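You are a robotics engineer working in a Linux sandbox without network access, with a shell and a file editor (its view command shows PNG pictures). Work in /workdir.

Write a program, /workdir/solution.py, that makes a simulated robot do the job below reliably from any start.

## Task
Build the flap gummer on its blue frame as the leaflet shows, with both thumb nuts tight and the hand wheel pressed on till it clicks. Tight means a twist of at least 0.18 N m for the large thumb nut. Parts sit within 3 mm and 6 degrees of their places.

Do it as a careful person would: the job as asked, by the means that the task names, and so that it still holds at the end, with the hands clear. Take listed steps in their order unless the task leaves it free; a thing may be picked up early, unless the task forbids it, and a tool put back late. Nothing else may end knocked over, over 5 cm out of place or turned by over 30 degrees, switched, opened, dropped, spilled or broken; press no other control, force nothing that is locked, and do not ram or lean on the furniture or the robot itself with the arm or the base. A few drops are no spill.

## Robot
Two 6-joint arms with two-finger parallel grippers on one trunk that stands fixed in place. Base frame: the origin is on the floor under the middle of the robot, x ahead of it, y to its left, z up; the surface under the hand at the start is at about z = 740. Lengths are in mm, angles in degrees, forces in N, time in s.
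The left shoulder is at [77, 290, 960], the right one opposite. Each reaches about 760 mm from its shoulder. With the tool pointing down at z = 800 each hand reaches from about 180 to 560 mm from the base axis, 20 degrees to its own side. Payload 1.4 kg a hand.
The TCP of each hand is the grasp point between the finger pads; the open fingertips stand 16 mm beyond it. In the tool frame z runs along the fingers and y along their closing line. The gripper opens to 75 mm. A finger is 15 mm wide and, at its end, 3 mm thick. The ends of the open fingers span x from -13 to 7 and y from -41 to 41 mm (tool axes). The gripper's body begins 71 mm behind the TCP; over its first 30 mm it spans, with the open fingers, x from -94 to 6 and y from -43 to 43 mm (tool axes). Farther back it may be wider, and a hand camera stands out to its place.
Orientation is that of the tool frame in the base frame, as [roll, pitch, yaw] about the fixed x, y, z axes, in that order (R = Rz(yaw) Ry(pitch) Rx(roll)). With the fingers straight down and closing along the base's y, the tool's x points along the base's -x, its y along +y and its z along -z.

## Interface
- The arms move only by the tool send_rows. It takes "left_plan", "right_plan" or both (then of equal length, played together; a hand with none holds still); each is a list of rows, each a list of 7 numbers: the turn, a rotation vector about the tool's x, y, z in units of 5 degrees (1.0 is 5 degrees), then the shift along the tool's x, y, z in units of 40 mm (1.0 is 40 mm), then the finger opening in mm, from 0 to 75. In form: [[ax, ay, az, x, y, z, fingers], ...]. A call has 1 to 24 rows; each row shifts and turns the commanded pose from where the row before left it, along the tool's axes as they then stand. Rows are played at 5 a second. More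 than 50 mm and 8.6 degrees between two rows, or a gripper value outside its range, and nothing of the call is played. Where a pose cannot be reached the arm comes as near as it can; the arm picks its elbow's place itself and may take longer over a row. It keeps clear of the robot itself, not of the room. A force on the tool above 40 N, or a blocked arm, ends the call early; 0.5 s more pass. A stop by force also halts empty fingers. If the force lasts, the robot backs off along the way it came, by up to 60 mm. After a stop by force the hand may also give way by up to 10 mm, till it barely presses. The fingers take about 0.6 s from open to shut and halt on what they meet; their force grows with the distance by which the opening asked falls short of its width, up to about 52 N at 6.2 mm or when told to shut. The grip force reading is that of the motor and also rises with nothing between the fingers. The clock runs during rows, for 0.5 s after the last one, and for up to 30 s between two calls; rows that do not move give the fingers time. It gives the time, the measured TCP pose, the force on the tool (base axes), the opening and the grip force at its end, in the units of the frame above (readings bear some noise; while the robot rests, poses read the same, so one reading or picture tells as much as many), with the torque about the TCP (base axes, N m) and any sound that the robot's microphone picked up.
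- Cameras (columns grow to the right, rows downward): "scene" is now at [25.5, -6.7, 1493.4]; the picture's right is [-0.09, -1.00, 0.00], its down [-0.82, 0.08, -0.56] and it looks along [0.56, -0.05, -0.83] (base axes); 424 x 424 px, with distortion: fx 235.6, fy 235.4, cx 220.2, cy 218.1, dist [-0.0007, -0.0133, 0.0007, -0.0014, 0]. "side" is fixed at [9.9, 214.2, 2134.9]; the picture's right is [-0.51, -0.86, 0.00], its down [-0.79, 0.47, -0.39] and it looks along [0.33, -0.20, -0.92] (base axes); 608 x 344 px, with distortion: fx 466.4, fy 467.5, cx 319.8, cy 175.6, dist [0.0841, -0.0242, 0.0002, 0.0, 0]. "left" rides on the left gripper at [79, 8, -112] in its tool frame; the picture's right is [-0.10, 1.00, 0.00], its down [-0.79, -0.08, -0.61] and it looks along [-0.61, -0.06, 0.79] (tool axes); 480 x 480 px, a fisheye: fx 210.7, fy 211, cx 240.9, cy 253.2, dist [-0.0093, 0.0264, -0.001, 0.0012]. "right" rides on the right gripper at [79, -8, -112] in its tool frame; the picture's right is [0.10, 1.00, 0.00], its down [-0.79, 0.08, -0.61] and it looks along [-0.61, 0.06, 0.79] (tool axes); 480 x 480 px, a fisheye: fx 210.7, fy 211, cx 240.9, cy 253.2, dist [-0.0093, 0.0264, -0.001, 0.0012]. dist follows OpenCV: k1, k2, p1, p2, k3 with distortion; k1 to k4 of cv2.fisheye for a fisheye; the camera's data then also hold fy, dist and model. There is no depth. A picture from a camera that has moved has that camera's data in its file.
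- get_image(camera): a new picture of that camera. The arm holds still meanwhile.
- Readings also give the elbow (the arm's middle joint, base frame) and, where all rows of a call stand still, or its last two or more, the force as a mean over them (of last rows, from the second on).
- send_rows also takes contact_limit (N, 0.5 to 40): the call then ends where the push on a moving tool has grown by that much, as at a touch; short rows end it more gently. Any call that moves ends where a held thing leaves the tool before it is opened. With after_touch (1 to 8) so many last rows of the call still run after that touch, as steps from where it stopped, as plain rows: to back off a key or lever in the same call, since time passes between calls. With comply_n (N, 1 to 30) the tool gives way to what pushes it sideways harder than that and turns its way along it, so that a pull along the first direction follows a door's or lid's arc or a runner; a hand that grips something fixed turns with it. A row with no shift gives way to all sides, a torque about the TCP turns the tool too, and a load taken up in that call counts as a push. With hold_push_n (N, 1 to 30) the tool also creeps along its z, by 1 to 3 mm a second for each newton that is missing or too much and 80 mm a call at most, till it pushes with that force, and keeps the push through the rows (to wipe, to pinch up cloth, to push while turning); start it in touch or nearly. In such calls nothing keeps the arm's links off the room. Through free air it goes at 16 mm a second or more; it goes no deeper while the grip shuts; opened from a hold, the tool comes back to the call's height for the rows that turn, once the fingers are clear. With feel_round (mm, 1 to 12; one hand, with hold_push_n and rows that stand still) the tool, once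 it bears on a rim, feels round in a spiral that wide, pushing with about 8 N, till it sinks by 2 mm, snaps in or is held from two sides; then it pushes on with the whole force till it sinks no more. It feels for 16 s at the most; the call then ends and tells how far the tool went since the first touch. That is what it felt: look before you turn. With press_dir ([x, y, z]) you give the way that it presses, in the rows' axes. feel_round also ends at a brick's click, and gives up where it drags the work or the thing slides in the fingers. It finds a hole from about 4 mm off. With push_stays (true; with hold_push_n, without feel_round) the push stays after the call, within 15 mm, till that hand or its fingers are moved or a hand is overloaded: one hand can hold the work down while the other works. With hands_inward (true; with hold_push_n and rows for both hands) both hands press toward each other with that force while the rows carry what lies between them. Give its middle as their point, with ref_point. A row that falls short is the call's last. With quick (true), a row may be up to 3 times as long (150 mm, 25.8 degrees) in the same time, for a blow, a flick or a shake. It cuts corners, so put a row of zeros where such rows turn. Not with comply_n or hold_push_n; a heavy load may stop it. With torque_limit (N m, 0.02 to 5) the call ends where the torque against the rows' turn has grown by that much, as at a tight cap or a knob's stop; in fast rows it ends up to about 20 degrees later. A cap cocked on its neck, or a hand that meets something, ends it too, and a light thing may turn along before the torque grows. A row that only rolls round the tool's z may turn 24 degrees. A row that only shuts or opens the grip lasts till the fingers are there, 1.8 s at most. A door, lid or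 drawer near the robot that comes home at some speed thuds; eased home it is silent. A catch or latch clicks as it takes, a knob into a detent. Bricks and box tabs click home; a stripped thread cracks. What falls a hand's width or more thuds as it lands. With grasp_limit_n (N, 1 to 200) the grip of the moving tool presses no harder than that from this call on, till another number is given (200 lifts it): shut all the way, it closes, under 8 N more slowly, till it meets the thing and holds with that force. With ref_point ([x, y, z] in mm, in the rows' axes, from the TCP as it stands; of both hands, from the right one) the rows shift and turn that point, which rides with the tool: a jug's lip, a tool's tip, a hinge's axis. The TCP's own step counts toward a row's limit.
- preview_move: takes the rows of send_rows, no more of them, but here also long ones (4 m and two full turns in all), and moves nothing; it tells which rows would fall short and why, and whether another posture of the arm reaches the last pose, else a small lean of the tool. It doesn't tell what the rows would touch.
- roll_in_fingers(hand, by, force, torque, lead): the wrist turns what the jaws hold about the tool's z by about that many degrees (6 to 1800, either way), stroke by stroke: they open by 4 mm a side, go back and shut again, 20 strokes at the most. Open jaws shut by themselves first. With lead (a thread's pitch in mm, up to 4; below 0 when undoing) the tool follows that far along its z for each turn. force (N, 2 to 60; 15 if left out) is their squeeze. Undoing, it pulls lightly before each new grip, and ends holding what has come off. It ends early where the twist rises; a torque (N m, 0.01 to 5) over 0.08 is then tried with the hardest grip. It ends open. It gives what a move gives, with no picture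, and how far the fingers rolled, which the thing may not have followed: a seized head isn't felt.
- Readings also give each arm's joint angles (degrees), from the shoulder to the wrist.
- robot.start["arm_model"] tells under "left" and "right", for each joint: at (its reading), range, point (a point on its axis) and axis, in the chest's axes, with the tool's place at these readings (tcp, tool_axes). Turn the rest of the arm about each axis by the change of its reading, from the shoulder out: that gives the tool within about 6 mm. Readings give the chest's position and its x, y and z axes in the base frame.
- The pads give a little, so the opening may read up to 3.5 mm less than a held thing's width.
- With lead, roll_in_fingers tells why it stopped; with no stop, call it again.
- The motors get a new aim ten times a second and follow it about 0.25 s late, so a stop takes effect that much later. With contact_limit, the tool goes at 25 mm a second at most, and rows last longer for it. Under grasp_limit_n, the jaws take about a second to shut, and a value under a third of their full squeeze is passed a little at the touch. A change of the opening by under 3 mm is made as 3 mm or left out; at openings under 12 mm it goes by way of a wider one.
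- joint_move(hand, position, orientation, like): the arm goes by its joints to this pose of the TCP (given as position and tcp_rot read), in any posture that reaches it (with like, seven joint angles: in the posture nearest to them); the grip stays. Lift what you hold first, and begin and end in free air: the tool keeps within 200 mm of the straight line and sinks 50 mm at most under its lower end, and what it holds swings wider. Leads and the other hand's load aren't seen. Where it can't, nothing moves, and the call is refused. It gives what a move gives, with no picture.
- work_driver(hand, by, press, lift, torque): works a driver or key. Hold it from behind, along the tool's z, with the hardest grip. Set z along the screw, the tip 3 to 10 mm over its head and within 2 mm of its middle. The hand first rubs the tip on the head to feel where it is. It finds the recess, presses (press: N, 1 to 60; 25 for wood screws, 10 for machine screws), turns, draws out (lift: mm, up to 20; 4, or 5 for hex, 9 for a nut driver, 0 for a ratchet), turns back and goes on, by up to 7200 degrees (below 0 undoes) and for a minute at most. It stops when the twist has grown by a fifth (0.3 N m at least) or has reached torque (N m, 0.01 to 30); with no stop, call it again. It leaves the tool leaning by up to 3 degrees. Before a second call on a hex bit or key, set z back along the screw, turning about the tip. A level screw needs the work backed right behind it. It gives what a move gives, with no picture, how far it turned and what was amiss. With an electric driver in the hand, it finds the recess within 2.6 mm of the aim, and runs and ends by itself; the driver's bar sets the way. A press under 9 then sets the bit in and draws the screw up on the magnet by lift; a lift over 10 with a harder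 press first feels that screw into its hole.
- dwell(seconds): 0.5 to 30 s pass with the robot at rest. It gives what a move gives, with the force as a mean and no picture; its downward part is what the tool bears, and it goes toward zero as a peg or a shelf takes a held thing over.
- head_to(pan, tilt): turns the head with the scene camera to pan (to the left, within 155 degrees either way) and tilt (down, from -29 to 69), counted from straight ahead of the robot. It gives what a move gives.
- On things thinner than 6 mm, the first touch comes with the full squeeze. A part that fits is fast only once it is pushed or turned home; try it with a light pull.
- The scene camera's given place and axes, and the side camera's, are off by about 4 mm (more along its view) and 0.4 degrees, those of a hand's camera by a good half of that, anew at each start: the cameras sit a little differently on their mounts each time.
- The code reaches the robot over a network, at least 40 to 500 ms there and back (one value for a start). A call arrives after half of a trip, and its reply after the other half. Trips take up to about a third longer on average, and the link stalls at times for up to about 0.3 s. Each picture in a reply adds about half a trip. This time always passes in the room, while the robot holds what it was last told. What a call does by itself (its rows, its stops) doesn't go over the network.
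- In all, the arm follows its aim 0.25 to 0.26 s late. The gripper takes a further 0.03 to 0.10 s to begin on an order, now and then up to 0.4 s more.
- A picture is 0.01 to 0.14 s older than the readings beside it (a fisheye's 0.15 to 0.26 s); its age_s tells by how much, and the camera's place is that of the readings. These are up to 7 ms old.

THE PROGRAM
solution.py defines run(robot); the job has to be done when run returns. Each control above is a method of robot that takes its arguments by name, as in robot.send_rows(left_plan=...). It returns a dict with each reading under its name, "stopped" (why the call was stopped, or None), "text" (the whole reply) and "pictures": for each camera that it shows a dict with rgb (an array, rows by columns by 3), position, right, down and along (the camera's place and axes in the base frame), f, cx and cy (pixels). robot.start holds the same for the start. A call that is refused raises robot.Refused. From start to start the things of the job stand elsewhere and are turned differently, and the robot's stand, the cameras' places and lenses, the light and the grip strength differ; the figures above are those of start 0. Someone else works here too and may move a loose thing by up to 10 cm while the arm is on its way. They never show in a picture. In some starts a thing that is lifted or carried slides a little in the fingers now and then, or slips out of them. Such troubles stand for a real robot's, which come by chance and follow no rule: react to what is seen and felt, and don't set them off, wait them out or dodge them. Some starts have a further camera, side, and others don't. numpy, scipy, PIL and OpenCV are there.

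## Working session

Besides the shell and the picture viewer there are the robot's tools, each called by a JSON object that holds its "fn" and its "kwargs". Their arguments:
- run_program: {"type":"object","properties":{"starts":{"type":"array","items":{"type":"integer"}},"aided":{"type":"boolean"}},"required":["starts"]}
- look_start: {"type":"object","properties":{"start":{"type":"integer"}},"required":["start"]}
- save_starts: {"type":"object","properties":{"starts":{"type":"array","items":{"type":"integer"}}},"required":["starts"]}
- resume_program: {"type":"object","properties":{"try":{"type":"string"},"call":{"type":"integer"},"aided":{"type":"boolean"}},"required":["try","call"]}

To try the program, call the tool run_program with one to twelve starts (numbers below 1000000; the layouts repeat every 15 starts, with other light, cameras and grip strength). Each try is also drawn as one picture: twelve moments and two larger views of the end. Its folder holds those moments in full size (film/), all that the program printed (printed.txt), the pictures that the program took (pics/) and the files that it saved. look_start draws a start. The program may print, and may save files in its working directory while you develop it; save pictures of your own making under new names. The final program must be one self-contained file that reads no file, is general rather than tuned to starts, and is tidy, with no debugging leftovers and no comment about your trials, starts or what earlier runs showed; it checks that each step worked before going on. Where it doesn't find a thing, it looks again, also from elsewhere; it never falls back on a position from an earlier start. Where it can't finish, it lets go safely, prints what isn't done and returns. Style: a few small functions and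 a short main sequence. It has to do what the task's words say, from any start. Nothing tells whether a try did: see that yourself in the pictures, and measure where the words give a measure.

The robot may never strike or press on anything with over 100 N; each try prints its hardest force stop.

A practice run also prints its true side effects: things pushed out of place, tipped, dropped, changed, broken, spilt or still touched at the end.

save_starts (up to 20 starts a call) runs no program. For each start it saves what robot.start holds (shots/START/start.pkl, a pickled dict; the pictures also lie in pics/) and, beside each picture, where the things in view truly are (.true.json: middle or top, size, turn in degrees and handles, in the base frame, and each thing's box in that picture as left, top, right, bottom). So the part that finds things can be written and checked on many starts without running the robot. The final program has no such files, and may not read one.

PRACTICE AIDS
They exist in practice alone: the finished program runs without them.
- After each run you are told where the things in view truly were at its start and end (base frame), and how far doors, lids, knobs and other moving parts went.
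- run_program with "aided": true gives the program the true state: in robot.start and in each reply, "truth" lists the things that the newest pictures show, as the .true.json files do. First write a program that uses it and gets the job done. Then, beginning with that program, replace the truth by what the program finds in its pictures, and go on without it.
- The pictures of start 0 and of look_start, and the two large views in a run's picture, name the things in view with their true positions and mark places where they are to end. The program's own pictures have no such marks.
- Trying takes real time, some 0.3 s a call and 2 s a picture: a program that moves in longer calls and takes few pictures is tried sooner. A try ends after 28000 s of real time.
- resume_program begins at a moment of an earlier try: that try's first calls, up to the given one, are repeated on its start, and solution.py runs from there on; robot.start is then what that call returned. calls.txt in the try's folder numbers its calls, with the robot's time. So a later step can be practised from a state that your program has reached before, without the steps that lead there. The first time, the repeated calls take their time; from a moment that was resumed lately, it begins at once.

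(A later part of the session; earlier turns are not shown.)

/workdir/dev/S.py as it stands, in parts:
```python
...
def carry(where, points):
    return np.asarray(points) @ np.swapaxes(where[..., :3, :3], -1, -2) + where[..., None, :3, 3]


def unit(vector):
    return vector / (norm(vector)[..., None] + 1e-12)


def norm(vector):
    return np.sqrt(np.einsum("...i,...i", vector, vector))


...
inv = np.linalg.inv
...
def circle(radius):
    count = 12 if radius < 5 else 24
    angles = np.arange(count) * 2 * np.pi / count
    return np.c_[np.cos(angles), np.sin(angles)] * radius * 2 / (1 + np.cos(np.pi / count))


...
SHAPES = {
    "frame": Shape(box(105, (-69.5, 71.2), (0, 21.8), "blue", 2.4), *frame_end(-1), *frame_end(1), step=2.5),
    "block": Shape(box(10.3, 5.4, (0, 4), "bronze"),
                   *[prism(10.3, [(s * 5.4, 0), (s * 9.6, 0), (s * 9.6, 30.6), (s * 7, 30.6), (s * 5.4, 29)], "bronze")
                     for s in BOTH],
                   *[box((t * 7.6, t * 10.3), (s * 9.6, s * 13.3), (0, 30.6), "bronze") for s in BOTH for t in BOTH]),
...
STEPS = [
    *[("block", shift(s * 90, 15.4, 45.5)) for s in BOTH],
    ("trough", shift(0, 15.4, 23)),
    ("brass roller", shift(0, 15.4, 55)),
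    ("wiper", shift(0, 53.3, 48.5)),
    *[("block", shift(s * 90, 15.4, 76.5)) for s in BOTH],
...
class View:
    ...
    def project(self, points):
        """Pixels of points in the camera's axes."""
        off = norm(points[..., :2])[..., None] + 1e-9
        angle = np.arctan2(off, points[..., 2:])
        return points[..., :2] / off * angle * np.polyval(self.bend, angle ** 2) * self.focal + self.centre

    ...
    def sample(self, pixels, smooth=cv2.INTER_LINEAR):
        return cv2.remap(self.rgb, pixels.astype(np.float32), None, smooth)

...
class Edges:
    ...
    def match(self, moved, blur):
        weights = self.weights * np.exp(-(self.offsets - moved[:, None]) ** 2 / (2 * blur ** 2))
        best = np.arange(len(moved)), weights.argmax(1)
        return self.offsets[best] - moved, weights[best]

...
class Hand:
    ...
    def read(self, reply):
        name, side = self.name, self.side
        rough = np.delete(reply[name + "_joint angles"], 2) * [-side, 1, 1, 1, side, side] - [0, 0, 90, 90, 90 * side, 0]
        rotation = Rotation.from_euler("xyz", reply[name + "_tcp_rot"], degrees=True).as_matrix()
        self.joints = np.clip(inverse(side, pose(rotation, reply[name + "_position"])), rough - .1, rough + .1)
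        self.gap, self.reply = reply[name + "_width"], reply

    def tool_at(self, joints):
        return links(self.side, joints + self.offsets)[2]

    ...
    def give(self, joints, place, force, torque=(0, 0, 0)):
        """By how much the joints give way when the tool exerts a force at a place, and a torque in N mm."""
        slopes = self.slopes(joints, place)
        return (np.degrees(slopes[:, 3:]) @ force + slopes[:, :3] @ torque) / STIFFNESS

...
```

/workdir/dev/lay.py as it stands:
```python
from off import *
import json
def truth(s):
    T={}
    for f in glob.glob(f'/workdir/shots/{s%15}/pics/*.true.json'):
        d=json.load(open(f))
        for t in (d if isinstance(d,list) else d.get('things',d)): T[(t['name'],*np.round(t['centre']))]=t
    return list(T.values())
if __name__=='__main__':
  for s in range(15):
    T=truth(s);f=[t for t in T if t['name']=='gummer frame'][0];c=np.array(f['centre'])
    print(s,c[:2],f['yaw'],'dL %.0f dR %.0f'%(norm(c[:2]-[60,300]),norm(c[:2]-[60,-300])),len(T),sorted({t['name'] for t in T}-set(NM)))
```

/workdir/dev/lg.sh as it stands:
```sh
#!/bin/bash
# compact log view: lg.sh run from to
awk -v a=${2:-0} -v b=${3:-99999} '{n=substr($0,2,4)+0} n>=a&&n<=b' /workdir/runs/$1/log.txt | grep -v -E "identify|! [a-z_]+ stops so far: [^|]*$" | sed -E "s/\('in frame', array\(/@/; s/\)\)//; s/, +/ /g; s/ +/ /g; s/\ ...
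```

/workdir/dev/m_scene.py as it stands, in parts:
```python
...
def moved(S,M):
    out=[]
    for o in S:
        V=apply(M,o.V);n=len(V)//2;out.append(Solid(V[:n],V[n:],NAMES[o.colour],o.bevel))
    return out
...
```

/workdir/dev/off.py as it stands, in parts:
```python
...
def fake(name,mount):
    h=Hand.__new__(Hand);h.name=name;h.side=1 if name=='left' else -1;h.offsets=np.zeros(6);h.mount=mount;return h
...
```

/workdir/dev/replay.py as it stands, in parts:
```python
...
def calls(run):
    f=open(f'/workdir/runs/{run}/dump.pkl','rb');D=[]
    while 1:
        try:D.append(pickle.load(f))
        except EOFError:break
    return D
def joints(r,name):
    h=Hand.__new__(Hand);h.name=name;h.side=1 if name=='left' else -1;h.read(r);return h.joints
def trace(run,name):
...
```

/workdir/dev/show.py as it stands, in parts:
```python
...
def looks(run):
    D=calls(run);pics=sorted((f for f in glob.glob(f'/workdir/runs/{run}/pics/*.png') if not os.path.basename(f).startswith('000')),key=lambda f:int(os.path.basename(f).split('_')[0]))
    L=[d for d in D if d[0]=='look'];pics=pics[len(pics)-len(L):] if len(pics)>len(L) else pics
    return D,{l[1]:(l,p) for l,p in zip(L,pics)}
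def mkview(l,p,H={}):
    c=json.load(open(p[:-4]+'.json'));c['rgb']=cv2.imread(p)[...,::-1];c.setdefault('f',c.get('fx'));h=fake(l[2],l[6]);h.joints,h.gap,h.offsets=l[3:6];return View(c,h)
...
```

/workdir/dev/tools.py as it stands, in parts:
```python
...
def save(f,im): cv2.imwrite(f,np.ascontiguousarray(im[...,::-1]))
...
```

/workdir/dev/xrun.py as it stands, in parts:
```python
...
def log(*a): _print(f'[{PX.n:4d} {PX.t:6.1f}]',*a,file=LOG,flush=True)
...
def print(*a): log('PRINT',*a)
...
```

View /tmp/o.png

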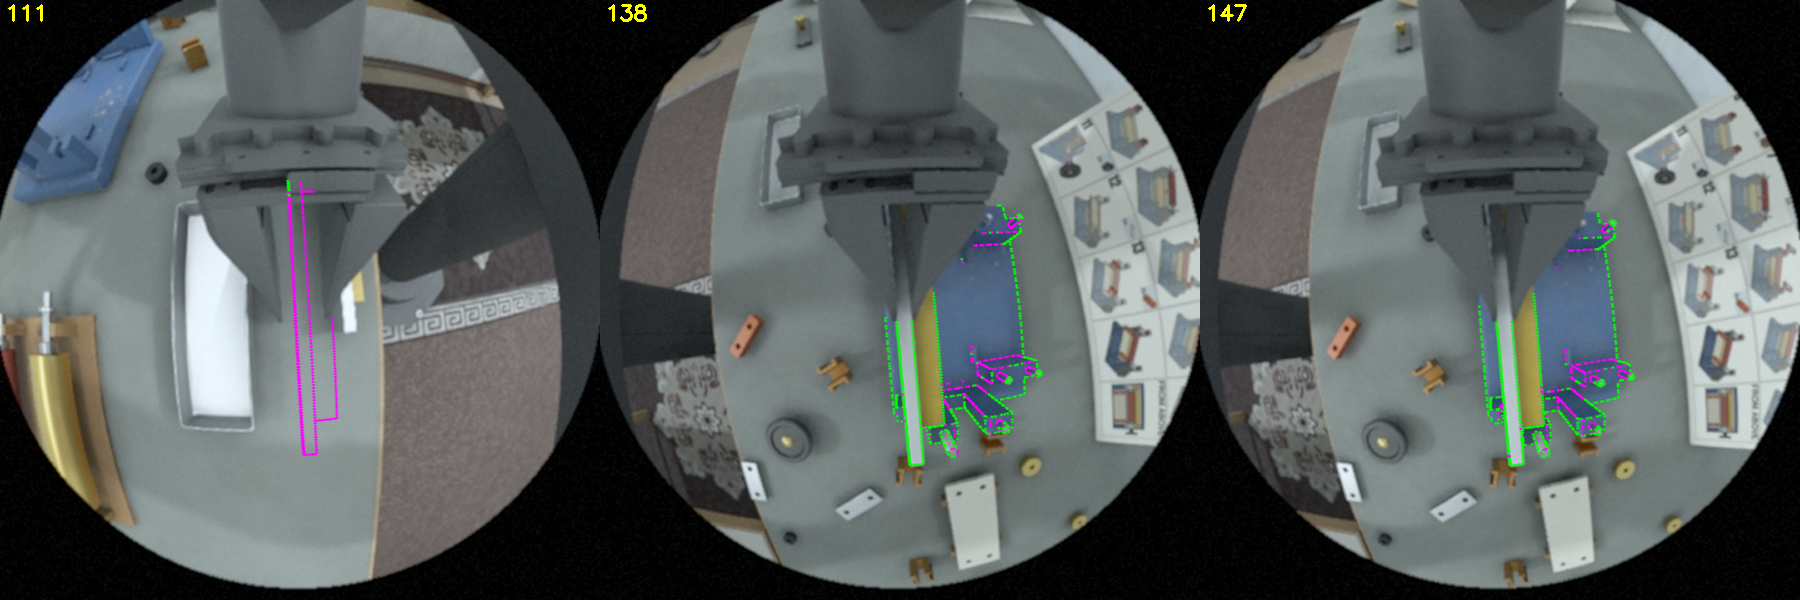

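```bash
cd /workdir && cat > dev/t_rest.py <<'E'
from replay import *
import sys
np.set_printoptions(precision=2,suppress=True,linewidth=200)
name=sys.argv[2];T=trace(sys.argv[1],name);lo,hi=int(sys.argv[3]),int(sys.argv[4])
h=fake(name,np.eye(4));h.offsets=np.zeros(6)
for n,fn,A,q,r in T:
    if lo<=n<=hi:
        g=h.give(q,h.tool_at(q)[:3,3],-np.array(r[name+'_force']),-1000*np.array(r[name+'_wrist_torque']))
        print(n,len(A),'t %.1f'%r['time'],'rest',A[-1]-q,'from force',g)
E
./py dev/t_rest.py 019_start16 left 136 176
```

```text
136 11 t 281.2 rest [ 0.12  0.66 -0.09 -0.48 -0.72 -0.11] from force [-0.65  1.19  0.71  1.42 -1.59 -0.47]
137 6 t 283.1 rest [ 0.1  -0.5  -0.97 -0.76 -0.57 -0.14] from force [-0.58  0.11  0.54  5.02 -1.   -1.46]
139 4 t 285.0 rest [ 0.01 -0.59 -0.77  0.5  -0.66 -0.06] from force [ 0.26 -0.87 -0.93 -5.23 -0.56  1.  ]
140 4 t 286.5 rest [ 0.03 -0.58 -0.57  0.03 -0.67 -0.13] from force [-0.02 -0.53 -0.31 -0.64 -0.84 -0.05]
141 4 t 288.0 rest [ 0.05 -0.52 -0.57  0.18 -0.69 -0.11] from force [ 0.25 -0.54 -0.43 -1.83 -0.09  0.41]
142 4 t 289.5 rest [ 0.   -0.64 -0.77 -0.28 -0.69 -0.1 ] from force [-0.83  0.38  0.63  4.68 -1.4  -1.44]
144 4 t 291.4 rest [ 0.04 -0.38 -0.44 -0.29 -0.72 -0.05] from force [ 1.34 -0.71 -0.88 -5.61  1.36  1.51]
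145 11 t 294.3 rest [ 0.12 -0.03  0.68 -0.46 -0.65 -0.2 ] from force [-0.39  1.21  0.84  2.76 -1.2  -0.83]
146 6 t 296.4 rest [-0.06 -0.27 -0.81 -0.38 -0.65 -0.06] from force [-0.3  -0.19  0.28  3.97 -0.86 -1.11]
148 4 t 298.2 rest [ 0.02 -0.31 -0.74 -0.21 -0.77 -0.13] from force [ 0.18 -1.03 -0.95 -5.01 -0.92  0.81]
150 4 t 300.1 rest [-0.02 -0.44 -0.64 -0.24 -0.95 -0.17] from force [ 0.63 -1.2  -1.19 -6.67 -0.37  1.24]
151 4 t 301.6 rest [ 0.02 -0.6  -0.44 -0.34 -0.75 -0.09] from force [-0.22 -0.41 -0.    2.15 -1.14 -0.63]
152 13 t 305.0 rest [-0.02  0.07  1.87 -0.85 -0.85 -0.06] from force [ 1.14 -0.84 -1.26 -9.87  1.15  2.18]
153 5 t 306.7 rest [-0.01 -0.99 -0.33 -1.04 -0.95 -0.12] from force [ 0.64 -1.33 -1.1  -5.24 -0.73  0.74]
155 4 t 308.6 rest [-0.05 -0.54 -1.35  0.41 -0.9  -0.1 ] from force [-0.3  -0.45 -0.03  1.96 -1.53 -0.74]
156 4 t 310.1 rest [-0.13 -0.63  2.9  -1.18 -0.74  0.03] from force [ 0.36 -0.48 -0.82 -6.79 -0.2   1.53]
157 4 t 311.6 rest [ 0.03 -0.62  0.6  -0.74 -0.67 -0.19] from force [ 0.25 -0.41 -0.46 -3.11  0.02  0.48]
158 4 t 313.1 rest [ 0.12 -0.72 -2.32 -0.31 -0.76 -0.17] from force [-0.24 -0.27  0.21  3.94 -0.87 -0.89]
160 4 t 315.3 rest [ 0.03 -0.89 -2.38 -0.01 -0.62 -0.05] from force [-0.29 -0.79 -0.43 -0.54 -1.72 -0.03]
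161 4 t 316.9 rest [-0.02 -0.66  0.25 -0.12 -0.67 -0.  ] from force [ 0.52 -0.57 -0.67 -4.45  0.4   0.97]
162 4 t 318.4 rest [ 0.05 -0.63  0.1  -0.96 -0.73 -0.11] from force [-0.14  0.03  0.3   3.25 -0.14 -0.68]
163 4 t 319.9 rest [ 0.02 -0.65 -1.7   0.62 -0.76 -0.06] from force [ 0.36 -1.07 -1.01 -5.56 -0.76  1.16]
164 11 t 322.8 rest [-0.03 -0.77  1.76 -1.09 -0.67  0.26] from force [-0.64  1.56  1.24  5.67 -1.08 -1.32]
165 6 t 324.7 rest [-0.02 -0.56 -1.7   0.28 -0.9  -0.04] from force [ 0.53 -1.08 -1.08 -6.06 -0.62  1.44]
167 4 t 326.6 rest [-0.09 -0.52  0.25 -0.28 -0.65 -0.18] from force [-0.42 -0.43 -0.21 -0.1  -1.64 -0.22]
168 4 t 328.2 rest [-0.02 -0.41  1.57 -0.8  -0.77 -0.22] from force [-0.31  0.13  0.15  0.95 -0.38 -0.69]
169 4 t 329.7 rest [-0.01 -0.37  0.71 -0.54 -0.77 -0.14] from force [ 0.34 -1.04 -1.13 -7.5  -0.87  1.53]
170 4 t 331.4 rest [ 0.   -0.86 -1.79 -0.49 -0.73 -0.12] from force [-0.26 -0.4  -0.15  0.44 -1.25 -0.31]
172 4 t 333.2 rest [-0.   -0.63 -0.44 -0.31 -0.7  -0.08] from force [ 0.34 -0.49 -0.22  0.08 -0.1   0.06]
173 4 t 334.7 rest [-0.07 -0.21  2.12 -1.17 -0.72 -0.04] from force [ 0.46 -0.73 -1.03 -8.26  0.12  1.76]
174 4 t 336.2 rest [-0.01 -1.06 -1.48 -0.15 -0.83 -0.15] from force [ 0.28 -1.03 -0.79 -3.61 -1.3   0.66]
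175 20 t 340.9 rest [ 0.06  0.3  -0.15 -0.11 -0.77 -0.22] from force [ 0.24 -0.13  0.03  1.13  0.18 -0.14]
176 5 t 342.6 rest [-0.11 -1.    0.45 -0.38 -0.73 -0.02] from force [-0.52 -0.13  0.27  3.83 -1.58 -0.94]
```

```bash
cd /workdir && cat > dev/t_err.py <<'E'
from replay import *
np.set_printoptions(precision=2,suppress=True,linewidth=200)
R=[]
for run in sorted(glob.glob('runs/019_*'))+sorted(glob.glob('runs/016_*')):
  run=run[5:]
  for name in('left','right'):
    T=trace(run,name)
    for (_,_,_,q0,_),(n,fn,A,q,r) in zip(T,T[1:]):
        if fn=='send_rows' and len(A)==4 and abs(A[0][2]-A[-1][2])<.05 and abs(A[-1][2]-q0[2])<3.5 and np.ptp(A,axis=0).max()>.3: R.append([*q,*(q-q0),*(A[-1]-q),int(run.split('start')[1]),n,r[name+'_width']])
R=np.array(R);print(len(R))
for lo,hi in((-75,-50),(-50,-44),(-44,-38),(-38,-32),(-32,-25),(-25,-15),(-15,0),(0,30),(30,90)):
  for big in (0,1):
    m=(R[:,2]>=lo)&(R[:,2]<hi)&((np.abs(R[:,5])>105)==big)
    if m.any(): print(lo,hi,'j6big' if big else '     ',m.sum(),'rms moved j2,j3 %.2f %.2f'%tuple(np.sqrt((R[m][:,7:9]**2).mean(0))),'max %.2f'%np.abs(R[m][:,8]).max(),'rest sd',R[m][:,12:18].std(0),sorted(set(R[m][:,18].astype(int).tolist())))
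b=R[np.abs(R[:,8])>.7]
for x in b[:40]: print(x[18:21],x[:6].round(),x[6:12])
E
./py dev/t_err.py
```

```text
729
-75 -50       5 rms moved j2,j3 0.50 0.65 max 1.08 rest sd [0.1  0.5  0.63 1.25 0.28 0.11] [17, 20]
-75 -50 j6big 39 rms moved j2,j3 0.33 1.44 max 4.54 rest sd [0.06 0.36 1.3  0.57 0.4  0.12] [16, 17, 27]
-50 -44       63 rms moved j2,j3 0.07 0.27 max 1.30 rest sd [0.07 0.11 0.33 0.44 0.22 0.27] [16, 20, 23]
-44 -38       27 rms moved j2,j3 0.06 0.11 max 0.25 rest sd [0.35 0.13 0.23 0.47 0.98 0.46] [16, 20, 23, 27]
-38 -32       108 rms moved j2,j3 0.07 0.13 max 0.48 rest sd [0.11 0.39 0.39 0.78 0.45 0.21] [20, 21, 23, 25, 27, 29]
-32 -25       92 rms moved j2,j3 0.06 0.10 max 0.33 rest sd [0.11 0.57 0.44 1.12 0.6  0.28] [17, 20, 21, 23, 29]
-25 -15       76 rms moved j2,j3 0.06 0.11 max 0.54 rest sd [0.1  0.68 0.48 1.55 0.41 0.21] [20, 21, 23, 24, 25, 27, 29]
-15 0       104 rms moved j2,j3 0.04 0.08 max 0.24 rest sd [0.12 0.36 0.28 0.54 0.71 0.18] [17, 20, 21, 23, 24, 25, 29]
0 30       175 rms moved j2,j3 0.11 0.07 max 0.19 rest sd [0.26 0.34 0.25 0.83 0.57 0.19] [17, 20, 21, 24, 25, 27, 39]
30 90       39 rms moved j2,j3 0.51 0.05 max 0.12 rest sd [0.15 0.22 0.11 0.5  0.38 0.1 ] [20, 24, 25, 29]
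[ 16.  155.    7.4] [-25.  68. -58. -22. -28. 115.] [ 0.06 -0.1   0.8  -2.   -0.64 -0.01]
[ 16.  156.    7.4] [-25.  68. -62. -20. -29. 114.] [ 0.13 -0.01 -3.45  1.38 -0.38 -0.14]
[ 16.  157.    7.4] [-25.  68. -63. -19. -29. 115.] [-0.03 -0.02 -1.15  1.65 -0.49  0.08]
[ 16.  158.    7.4] [-25.  68. -61. -18. -29. 115.] [-0.12  0.07  1.77  0.29  0.32  0.06]
[ 16.  160.    7.4] [-25.  68. -59. -20. -28. 115.] [-0.02  0.24  1.83 -1.85  0.37 -0.05]
[ 16.  161.    7.4] [-25.  68. -60. -21. -28. 114.] [ 0.02  0.02 -0.8  -0.97  0.19 -0.1 ]
[ 16.  163.    7.4] [-25.  68. -59. -21. -28. 115.] [-0.01  0.01  1.15 -1.48  0.06 -0.05]
[ 16.  167.    7.4] [-25.  68. -59. -21. -29. 115.] [ 0.09 -0.09 -1.04 -0.03 -0.63  0.09]
[ 16.  168.    7.4] [-25.  67. -61. -20. -28. 114.] [ 0.02 -0.21 -2.36  1.23  0.04 -0.3 ]
[ 16.  169.    7.4] [-25.  67. -62. -19. -29. 115.] [ 0.02 -0.25 -1.5   1.2  -0.26  0.01]
[ 16.  170.    7.4] [-25.  67. -61. -18. -29. 115.] [ 0.    0.25  1.    1.   -0.02  0.  ]
[ 16.  173.    7.4] [-25.  67. -65. -18. -28. 114.] [ 0.07 -0.41 -2.91  1.27 -0.   -0.08]
[ 16.  178.    7.4] [-25.  68. -61. -19. -28. 115.] [ 0.03 -0.15 -1.    1.12 -0.1  -0.01]
[ 16.  188.    7.4] [-25.  67. -63. -19. -29. 115.] [ 0.1  -0.5  -1.94  0.95 -0.65 -0.14]
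[ 16.  189.    7.4] [-25.  67. -65. -18. -29. 115.] [ 0.06 -0.22 -2.04  1.34 -0.41  0.02]
[ 16.  190.    7.4] [-25.  68. -69. -15. -29. 115.] [ 0.04  0.54 -4.54  2.35  0.05 -0.03]
[ 16.  191.    7.4] [-25.  70. -76. -11. -29. 115.] [-0.02  2.38 -6.22  4.21 -0.29  0.03]
[ 16.  195.    7.4] [-25.  69. -72. -12. -28. 114.] [-0.06 -1.4   2.6  -1.6   0.25 -0.1 ]
[ 16.  196.    7.4] [-25.  68. -71. -13. -28. 115.] [-0.01 -0.8   1.2  -1.3   0.    0.74]
[ 16. 336.  13.] [ 20.  61. -50. -41. -11. -22.] [-0.06  0.   -0.8  -0.3   0.32  0.01]
[ 17.  109.   20.1] [  -6.   62.  -54.  -19.   18. -106.] [-0.01 -0.37  0.88 -0.44  0.05 -1.38]
[ 17.  113.   20.1] [  -6.   62.  -54.  -20.   18. -105.] [ 0.02 -0.31  1.08  0.44 -0.05 -0.56]
[ 20.  489.   51.5] [ 29.  67. -50. -66. -18. -17.] [-0.07  0.07  1.3  -3.79 -0.95 -0.01]
```

```bash
cd /workdir && N=62 W=150 dev/lg.sh 019_start21 222 280 | grep -v "fit frame"
```

```text
222 settle 3 calls left [-0.5 0 0.9 0.1 0.2 0]
223 dip 14.0 went 5.8 F [-4.0 -2.9 0.1]
224 lower off [-0.2 -0.2 0.2 -2.2 0.2 -0.4] 
225 fit buffer 0.63 moved [0.2 1.8 0 -1.3 -0.3 0.3] @[-1.6 0.5 0 -89.9 35.5 147.1] TRUE [-91.4 37.5] foot 147 tilt 2
229 settle 4 calls left [0.3 -2 0.9 -0.4 1.2 0]
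230 fit buffer 0.65 moved [0 0.1 0 -0.6 0 0.1] @[-1.4 0.3 -0.9 -89.4 35.9 146.9] TRUE [-89.3 39.4] foot 149 tilt 2
231 settle 1 calls left [-0.1 -2.2 0.4 0.3 0 0]
232 dip 19.5 went 10.6 F [-2.3 -1.7 1.0]
233 lower off [-0.1 -0.5 0.5 -2.7 -0.2 2.1] 
234 fit buffer 0.66 moved [-0.1 0.1 0 0.2 0.1 -0] @[0.4 0.3 -0.3 -90 39.1 145.5] TRUE [-89.3 42.4] foot 147 tilt 1
238 settle 4 calls left [0.3 -0.8 0.3 -1.1 1 -0]
239 fit buffer 0.65 moved [-0.1 0.1 0 -0.2 0 0.1] @[-0.4 0 -0.3 -88.5 36.8 144.6] TRUE [-89.3 39.4] foot 146 tilt 1
239 settle 0 calls left [0.4 -0.8 0.2 -0.3 0.2 -0]
240 dip 16.4 went 7.4 F [0.7 0.6 1.3]
241 lower off [-0.2 -0.5 0.3 -3.5 0.3 -2.3] 
242 fit buffer 0.65 moved [0.1 0.2 0 -0.6 -0.2 0.1] @[0.3 0.5 0 -90.2 35.7 149.3] TRUE [-90.3 39.4] foot 151 tilt 1
245 settle 3 calls left [-0.7 -1.2 0.1 0 0.3 0]
246 fit buffer 0.65 moved [-0.2 0 0 0 0 0] @[-0.2 1.2 -0.1 -91.5 36.4 149.4] TRUE [-92.4 38.5] foot 150 tilt 2
246 settle 0 calls left [-0.5 -1.3 0.2 0.1 -0.2 0]
247 dip 21.5 went 12.0 F [-5.4 -4.0 -0.5]
248 lower off [0 -0.2 -0.1 -1.7 -0.2 0.6] 
249 fit buffer 0.67 moved [-0.2 0 0 -0.3 0 0.1] @[0.1 -0.2 0 -89.8 36.7 145.9] TRUE [-89.3 40.4] foot 146 tilt 1
251 settle 2 calls left [-0.3 -0.1 -0.1 0.1 -0.4 0]
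252 dip 18.1 went 8.6 F [-1.5 -1.9 0.3]
253 lower off [0.5 0.5 -0.3 2.3 -2.4 1.2] 
254 fit buffer 0.66 moved [0 0.1 0 0.2 -0.1 -0.1] @[-0.5 -0.5 -0.2 -87.3 34.8 142.4] TRUE [-88.4 38.4] foot 143 tilt 1
257 settle 3 calls left [0.3 -1.5 -1.1 -0.3 0.1 0]
258 fit buffer 0.63 moved [-0.1 0 0 -0.4 0 0.1] @[-1.3 -0.3 1.1 -90.1 34.2 140.7] TRUE [-92.4 36.5] foot 142 tilt 2
259 settle 1 calls left [0.3 -1.6 -0.4 -0.4 0 0]
260 dip 12.8 went 3.8 F [0.7 0.8 1.2]
261 lower off [-0.2 -0.4 0.2 -2.8 -0.3 -1.4] 
262 fit buffer 0.76 moved [0.1 9.1 0 -14.6 -0.2 3.7] @[-8.7 0.4 0 -89.5 21.7 151.6] TRUE [-89.3 39.4] foot 149 tilt 1
266 settle 4 calls left [-0.4 1.5 0.6 -2.8 -0.1 0]
267 fit buffer 0.68 moved [-0.3 4.1 0 0.6 0.1 2.3] @[-4.4 -1.2 -0.7 -86 35.6 117.6] TRUE [-86.1 51.4] foot 112 tilt 24
271 settle 4 calls left [1.2 -2.5 2 -2.6 0.5 0]
272 dip -10.0 went -6.1 F [2.9 2.5 0.0]
272 enter 
274 lower off [-0.1 -0.9 0.4 -5.1 0.2 0.3] 
275 grip 22 -> 22.6 0.0 z 129.7 F [0.0 -1.1 -0.6]
276 mount 
277 fit buffer 0.18 moved [2 2.1 0 1 -2.6 2.4] @[-2.1 2 0 -87.4 36.4 118.8] 
277 seated False 
277 PRINT the buffer does not sit at its place; trying again
278 grip 22 -> 22.6 0.1 z 156.2 F [1.2 0.1 0.1]
279 grip 39 -> 38.9 0.1 z 156.1 F [1.2 0.5 -1.0]
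```

```bash
cd /workdir && N=300 W=190 dev/lg.sh 019_start25 205 246 | grep -v -E "fit frame|lower" | head -45
```

```text
208 fit buffer 0.87 moved [-0.4 -0.1 0 2.3 -0.2 0.9] z 0.9 
210 fit buffer 0.86 moved [0.3 0.5 0 0.8 -0.9 -0.3] z 0.6 
214 settle 3 calls left [0.1 0.2 -0.1 -0.8 -2.5 -0.7]
215 grip 15 -> 16.1 8.1 z 18.6 F [-0.4 -0.1 -0.1]
216 pick True 
220 fit buffer 0.76 moved [0 0.2 0 1.9 0 0.3] @[-0.6 1.2 -0.7 -96.9 30.9 168.6] TRUE [-95.3 30.5] foot 169 tilt 2
223 fit buffer 0.79 moved [0.2 -0.3 0 0.9 0 -0.5] @[-0.3 -0.3 0 -91.1 34.8 144.4] TRUE [-90.1 37.1] foot 146 tilt 0
227 settle 4 calls left [-0.8 0.1 0.3 -1.8 0.4 0]
228 dip 16.9 went 13.9 F [1.0 1.5 0.7]
228 enter 
230 grip 24 -> 24.1 0.1 z 139.1 F [1.2 0.4 0.1]
231 mount 
232 fit buffer 0.59 moved [0.9 -0.1 0 0.5 -0.9 0.9] @[-0.1 -0.9 0 -90.9 34.9 117.3] TRUE [-90.8 35] foot 119 tilt 0
232 seated True 
232 CHECKPOINT 11
232 plan buffer 11.7 l w18 t30 c0 [342 -11]>[527 133] q[-23 35 -5 -60 7 16] 
239 fit buffer 0.87 moved [0.3 0.1 0 -0.6 0 1.4] z 1.4 
241 fit buffer 0.83 moved [-0.6 0.2 0 0.2 -0.1 0.3] z 1.7 
243 settle 1 calls left [-0.1 -0.1 0 -0.6 -0.6 -1]
244 ! send_rows stopped in row 4 (left hand): the held thing left the tool; the commanded pose is now the measured one
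245 pick TROUBLE the left arm was stopped: stopped in row 4 (left hand): the held thing left the tool; the commanded pose is now the measured one
245 PRINT the left arm was stopped: stopped in row 4 (left hand): the held thing left the tool; the commanded pose is now the measured one; trying again
246 grip 15 -> 14.7 9.5 z 20.4 F [-1.0 0.0 -0.6]
```

```bash
cd /workdir && cat > dev/t_bias.py <<'E'
from replay import *
import re,sys,collections
np.set_printoptions(precision=1,suppress=True,linewidth=200)
out=collections.defaultdict(list)
for run in sum([sorted(glob.glob(f'runs/{r}_*')) for r in sys.argv[1:]],[]):
    run=run[5:];D=calls(run);TR={}
    for l in open(f'runs/{run}/log.txt'):
        m=re.match(r'\[ *(\d+) .*fit (.+?) \d\.\d\d moved.*TRUE \[ *(\S+) +(\S+) *\] foot (\S+) tilt (\S+)',l)
        if m: TR[int(m[1]),m[2]]=np.array([float(x) for x in m.groups()[2:]])
    F={(d[1],d[7]):d for d in D if d[0]=='fit'}
    seg=collections.defaultdict(list)
    for (n,k),t in TR.items():
        if (n,'frame') not in F or (n,k) not in F: continue
        d=F[n,k];fr=F[n,'frame'][9];h=fake(d[2],d[6]);h.offsets=d[5];tool=h.tool_at(d[3])
        if norm(tool[:3,3]-d[9][:3,3])>45 or d[10]<.3 or d[4]>62: continue
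        rel=inv(fr)@d[9];c=carry(rel,SHAPES[k].corners);mid=carry(rel,SHAPES[k].middle)[0];cam=(inv(fr)@tool@d[6])[:3,3];ray=unit(mid-cam)
        e=np.r_[t[:2]-mid[:2],t[2]-c[:,2].min()];hz=unit(ray[:2])
        if norm(e)<12: seg[k,round(np.degrees(np.arccos(-ray[2]))/10)*10,d[2],round(mid[0]/50)].append([e[:2]@hz,e[:2]@[-hz[1],hz[0]],e[2]])
    for (k,a,hn,_),v in seg.items(): out[k].append(f'{run[-2:]}{hn[0]} {a}°:{np.mean(v,0)}n{len(v)}')
for k,v in out.items(): print(k);print('   '+'\n   '.join(' | '.join(v[i:i+4]) for i in range(0,len(v),4)))
E
./py dev/t_bias.py 019 016; ./py -c "
from lay import *
for t in truth(8): print(t['name'],t['size'],t['foot_top_z'])" | sort -u
```

```text
wiper
   16l 10°:[-0.4  0.2  3.2]n15 | 23r 70°:[-0.1 -0.1  2.6]n4 | 29r 60°:[-1.8  0.   3.2]n3
fence
   16r 60°:[0.  0.7 1. ]n26 | 16r 70°:[-0.2  0.5  0.6]n1 | 20r 80°:[ 5.2 -0.5  1.1]n6 | 20r 90°:[ 3.2 -0.   1.3]n40
   21r 50°:[ 0.5 -0.1  0.3]n4 | 21r 50°:[ 0.6 -0.5  0.6]n3
block
   17r 10°:[-1.2  0.6  6. ]n1 | 17r 20°:[-0.8  0.7  2.8]n2 | 17r 40°:[-0.5 -2.5  0.8]n1 | 17r 40°:[-1.1 -0.5  1.2]n2
   20r 50°:[-0.5 -0.1  0.4]n5 | 23r 60°:[-0.2  0.6  0.1]n6 | 23r 40°:[0.1 0.4 1.1]n2 | 27r 70°:[ 1.1 -0.1  0.7]n3
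   27l 60°:[-0.  -0.   0.3]n8 | 24l 30°:[-1.5 -0.7  1.1]n3 | 24l 40°:[-1.1 -0.6  1.8]n3 | 29r 50°:[-0.2 -0.5  1.2]n3
   29r 40°:[-1.8 -0.1  2.1]n5
brass roller
   17r 70°:[ 0.4 -0.7 -2.4]n1 | 17r 60°:[ 1.2 -0.5 -1.8]n2 | 20l 70°:[ 0.4 -0.5 -3.5]n7 | 23l 50°:[-1.3 -0.1  0.3]n5
   27l 70°:[ 0.8  0.5 -6.3]n3 | 24l 50°:[-0.4 -0.6  0.3]n5 | 29l 80°:[  3.2   0.4 -10.2]n1
cap
   17r 40°:[ 1.  -0.1 -0. ]n5 | 17r 50°:[ 3.6  0.2 -1.7]n3 | 21r 70°:[-0.1 -0.5  0.8]n4 | 25r 70°:[-0.6  0.5  2.2]n4
   25l 80°:[0.5 0.2 2.5]n3 | 39l 40°:[-3.  -0.4  2.5]n11
buffer
   17r 50°:[ 1.  -0.5 -1.1]n4 | 21r 80°:[2.  0.2 1.3]n15 | 25r 60°:[-0.6  0.5  1.6]n2 | 25l 60°:[ 4.7  0.2 -0.9]n3
   25l 70°:[ 6.9  0.6 -0.5]n7 | 25l 80°:[10.3  0.1 -0.8]n1 | 25l 90°:[10.   0.4 -0.8]n1 | 39l 50°:[-1.9 -0.2  1.5]n1
   39l 60°:[-2.2 -0.3  2.1]n1
table
   20r 80°:[-0.5  0.4  2.3]n3 | 21r 50°:[0.  0.2 1.4]n2
trough
   23l 50°:[-1.  -0.1  0.3]n4 | 23l 60°:[-2.   0.1  3.5]n2 | 24l 40°:[ 0.  -0.2  1.2]n11 | 29r 50°:[-1.2  0.   2.6]n6
bearing block [21.0, 27.0, 32.0] [740.0, 772.0]
brass gumming roller [34.0, 34.0, 222.0] [747.0, 785.0]
cap plate [22.0, 58.0, 9.0] [740.0, 749.0]
feed table [160.0, 56.0, 6.0] [754.0, 760.0]
guide fence [14.0, 52.0, 16.0] [740.0, 756.0]
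gummer frame [210.0, 141.0, 139.0] [740.0, 879.0]
paste trough [152.0, 50.0, 23.0] [740.0, 763.0]
red pressure roller [28.0, 28.0, 206.0] [750.0, 782.0]
rubber buffer [18.0, 18.0, 10.0] [740.0, 750.0]
wiper bar [200.0, 24.0, 22.0] [740.0, 762.0]
```

```bash
cd /workdir && cat > dev/t_dips.py <<'E'
# where each dip ended (estimated), with the true offset from the seat
from replay import *
import re,sys
np.set_printoptions(precision=1,suppress=True,linewidth=200)
for run in sum([sorted(glob.glob(f'runs/{r}_*')) for r in sys.argv[2:]],[]):
    run=run[5:];D=calls(run);TR={};dips=[];L=open(f'runs/{run}/log.txt').read().split('\n')
    for l,nx in zip(L,L[1:]):
        m=re.match(r'\[ *(\d+) .*fit (.+?) \d\.\d\d moved.*TRUE \[ *(\S+) +(\S+) *\] foot (\S+) tilt (\S+)',l)
        if m: TR[int(m[1]),m[2]]=np.array([float(x) for x in m.groups()[2:]])
        m=re.match(r'\[ *(\d+) .*dip (\S+) went',l)
        if m: dips.append((int(m[1]),'enter ' in nx and 'TROUBLE' not in nx))
    C={d[1]:d for d in D if d[0]=='call'}
    for n,ok in dips:
        fs=[d for d in D if d[0]=='fit' and d[1]<n];fr=[d for d in fs if d[7]=='frame'][-1][9];d=[d for d in fs if d[7]!='frame'][-1];k=d[7]
        if k not in sys.argv[1].split(','): continue
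        h=fake(d[2],d[6]);h.offsets=d[5];tool=h.tool_at(d[3]);loc=inv(tool)@d[9];rel=inv(fr)@d[9];mid=carry(rel,SHAPES[k].middle)[0];ray=unit(mid-(inv(fr)@tool@d[6])[:3,3]);hz=unit(ray[:2]);B=np.array([hz,[-hz[1],hz[0]]])
        t=TR.get((d[1],k));e=np.r_[B@(t[:2]-mid[:2]),t[2]-carry(rel,SHAPES[k].corners)[:,2].min()] if t is not None else None
        p=(inv(fr)@h.tool_at(joints(C[n][4],d[2]))@loc)[:3,3];seat=min((s[:3,3] for kk,s in STEPS if kk==k),key=lambda s:norm(s-p))
        print(run[-2:],n,k,'OK ' if ok else 'no ','view %.0f'%np.degrees(np.arccos(-ray[2])),'end off',B@(p-seat)[:2],'z %.1f'%p[2],'true-est',e)
E
./py dev/t_dips.py cap,buffer,nut,fence,table 019 | grep -v -E "^(20|16|21 2[2-7]|25 [23])" 
```

```text
17 303 cap OK  view 43 end off [-1.   2.1] z 124.3 true-est [-0.7 -0.2  0.4]
17 315 cap no  view 43 end off [-5.9  0.1] z 116.1 true-est [ 6.6  0.4 -4.4]
17 322 cap OK  view 47 end off [-6.3  0.2] z 114.6 true-est [ 6.7  0.8 -5. ]
17 357 buffer OK  view 52 end off [-1.   1.4] z 127.5 true-est [ 0.   0.  -1.4]
21 111 table OK  view 52 end off [0.8 0.7] z 77.3 true-est [-0.2 -0.2  1.7]
21 134 fence no  view 53 end off [-0.5 -0.3] z 81.5 true-est [-0.2 -0.1  0.4]
21 139 fence OK  view 52 end off [-0.8 -0.1] z 80.8 true-est [-0.1 -0.4  0.2]
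21 162 fence OK  view 53 end off [-0.5  0.1] z 78.3 true-est [ 0.9 -0.8  0.3]
21 191 cap OK  view 70 end off [-1.1 -0.8] z 126.4 true-est [-0.1 -0.6  0.8]
21 196 cap OK  view 71 end off [-0.9  0.4] z 112.2 true-est [-0.6 -0.7  1.1]
21 313 buffer OK  view 77 end off [-0.7  0.3] z 128.4 true-est [-0.9 -0.2  1.5]
25 136 cap OK  view 71 end off [ 0.3 -0.1] z 130.5 true-est [-0.7  0.8  2.3]
25 141 cap OK  view 70 end off [-0.8 -0.7] z 111.8 true-est [0.1 0.4 2.3]
25 193 cap OK  view 75 end off [-1.1 -1.2] z 130.8 true-est [ 0.5 -0.1  2.3]
25 197 cap OK  view 76 end off [-0.4 -0.7] z 114.0 true-est [0.2 0.  2.8]
39 117 cap no  view 41 end off [0.1 0.3] z 136.2 true-est [-2.9 -0.8  2.6]
39 126 cap no  view 41 end off [-0.6 -0.2] z 136.5 true-est [-3.3  0.1  2.7]
39 131 cap no  view 40 end off [-0.7 -1. ] z 136.3 true-est [-3.1 -0.6  2.5]
39 140 cap no  view 40 end off [-0.8  1.3] z 137.0 true-est [-2.8  0.2  2. ]
39 146 cap OK  view 41 end off [1.2 0.1] z 126.9 true-est [-2.6 -0.5  2.2]
39 149 cap OK  view 40 end off [1.4 0.2] z 108.4 true-est [-3.  -0.4  2.7]
39 189 buffer OK  view 55 end off [0.2 0.2] z 128.2 true-est [-2.2 -0.3  2.1]
39 214 nut no  view 32 end off [-0.1  0.3] z 135.0 true-est None
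```

```bash
cd /workdir && cat > /tmp/z.py <<'E'
from show import *
D,L=looks('019_start23');v=mkview(*L[265]);im=v.raw[130:280,90:210];im=cv2.resize(np.ascontiguousarray(im),None,fx=6,fy=6,interpolation=cv2.INTER_CUBIC)
fr=[d for d in D if d[0]=='fit' and d[1]==265 and d[7]=='frame'][0][9]
zs=np.arange(105,143,.1);px=v.project(carry(inv(v.pose)@fr,np.c_[0*zs+90,0*zs+35.4,zs]))
g=np.array([v.sample(px[None]+[dx,0])[0].mean(-1) for dx in(-3,-2,-1,0,1,2,3)]).mean(0)
m=(zs>110)&(zs<134);s=g[m]-g[m].mean();P=np.arange(.7,3.2,.02);A=[abs((s*np.exp(2j*np.pi*zs[m]/p)).sum()) for p in P];print(P[np.argsort(A)[::-1][:5]])
for z,p in zip(zs[::10],px[::10]): cv2.circle(im,tuple(((p-[90,130]+.5)*6+[70,0]).astype(int)),2 if round(z)%5 else 5,(255,0,0),-1)
save('/tmp/o.png',im)
E
./py /tmp/z.py
```

```text
[1.9  1.88 1.86 1.92 1.84]
```

View /tmp/o.png

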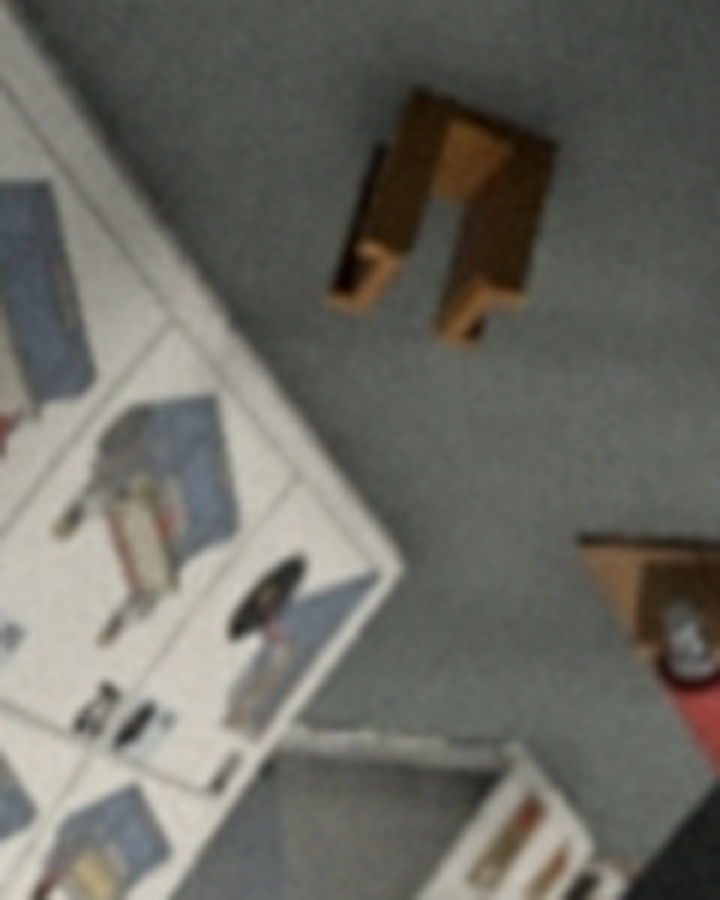

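```bash
cd /workdir && sed -i 's/im=v.raw\[130:280,90:210\]/im=v.raw[200:350,270:390]/; s/p-\[90,130\]/p-[270,200]/; s/P=np.arange(.7,3.2,.02)/P=np.arange(.6,3.2,.01)/' /tmp/z.py && echo "A=np.array(A);print([(round(P[i],2),round(A[i],2)) for i in range(1,len(P)-1) if A[i]>A[i-1] and A[i]>A[i+1] and A[i]>.4*A.max()],px[[0,-1]])" >> /tmp/z.py && ./py /tmp/z.py
```

```text
[1.89 1.9  1.88 1.91 1.87]
[(np.float64(1.07), np.float64(1.31)), (np.float64(1.4), np.float64(1.94)), (np.float64(1.53), np.float64(1.74)), (np.float64(1.89), np.float64(3.13)), (np.float64(2.3), np.float64(2.03)), (np.float64(2.75), np.float64(2.66))] [[328.73 214.12]
 [327.22 354.11]]
```

View /tmp/o.png

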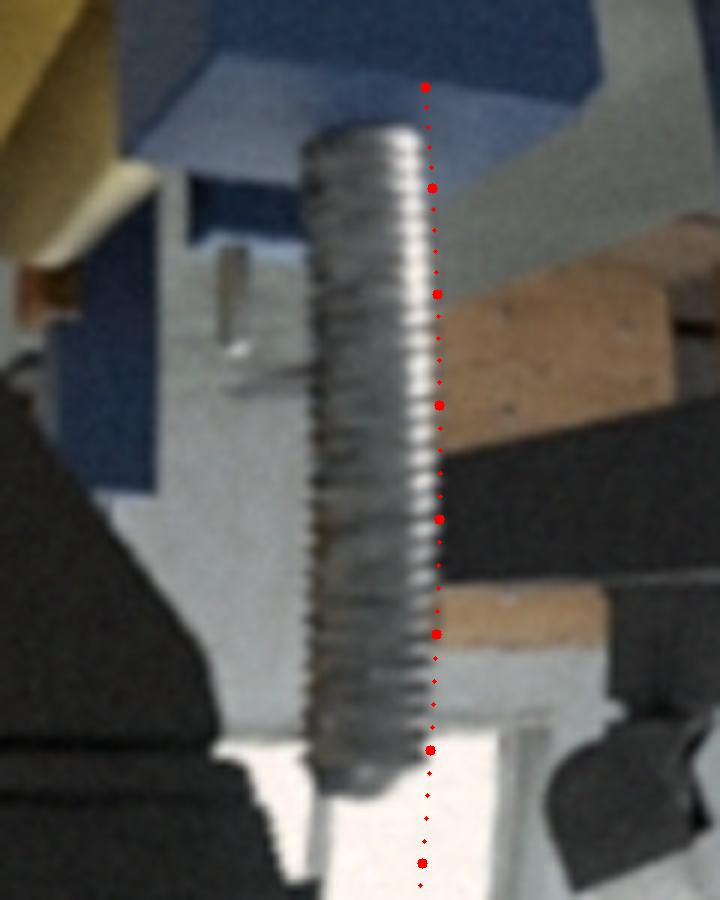

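```bash
cd /workdir && K=cap S=560 ./py dev/show.py 019_start39 116 147 && cp /tmp/o.png /tmp/a.png && K=cap S=560 ./py dev/show.py 019_start17 302 314 && ./py -c "
import cv2,numpy as np
a,b=cv2.imread('/tmp/a.png'),cv2.imread('/tmp/o.png');cv2.imwrite('/tmp/o.png',np.vstack([a[:,:1120],b[:,:1120]]))"; N=30 dev/lg.sh 019_start17 296 323 | grep "fit cap"
```

```text
297 fit cap 0.63 moved [0.7 -0.1 -0.4 -0.2 1.2 -1.2] @[-1.2 0.7 -0.1 87.9 13.2 146] TRUE [87.6 14] foot 148 tilt 1
301 fit cap 0.63 moved [-0.8 0 0.3 0.2 -1.1 1.1] @[0.3 0.7 -0.1 88.2 16 148.4] TRUE [87.8 17.1] foot 148 tilt 2
305 fit cap 0.62 moved [0 0.2 0.4 0.2 -0.7 0.8] @[0.2 -0.5 0.4 90.5 16.3 126.5] TRUE [90.2 15.7] foot 126 tilt 1
310 fit cap 0.59 moved [-5 0.5 1.4 0.8 -6.2 6.8] @[5 -0.8 2.9 88.9 20.7 132.9] TRUE [89.5 14.5] foot 126 tilt 1
317 fit cap 0.60 moved [-0.7 0.3 -0.1 0.1 0.3 -0.2] @[1.6 -0.9 -0.1 89.8 20.1 121.4] TRUE [90.5 14.7] foot 114 tilt 2Traceback (most recent call last):
  File "<string>", line 3, in <module>
    a,b=cv2.imread('/tmp/a.png'),cv2.imread('/tmp/o.png');cv2.imwrite('/tmp/o.png',np.vstack([a[:,:1120],b[:,:1120]]))
                                                                                   ~~~~~~~~~^^^^^^^^^^^^^^^^^^^^^^^^^
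    return _nx.concatenate(arrs, 0, dtype=dtype, casting=casting)
           ~~~~~~~~~~~~~~~^^^^^^^^^^^^^^^^^^^^^^^^^^^^^^^^^^^^^^^
ValueError: all the input array dimensions except for the concatenation axis must match exactly, but along dimension 1, the array at index 0 has size 1110 and the array at index 1 has size 1120
```

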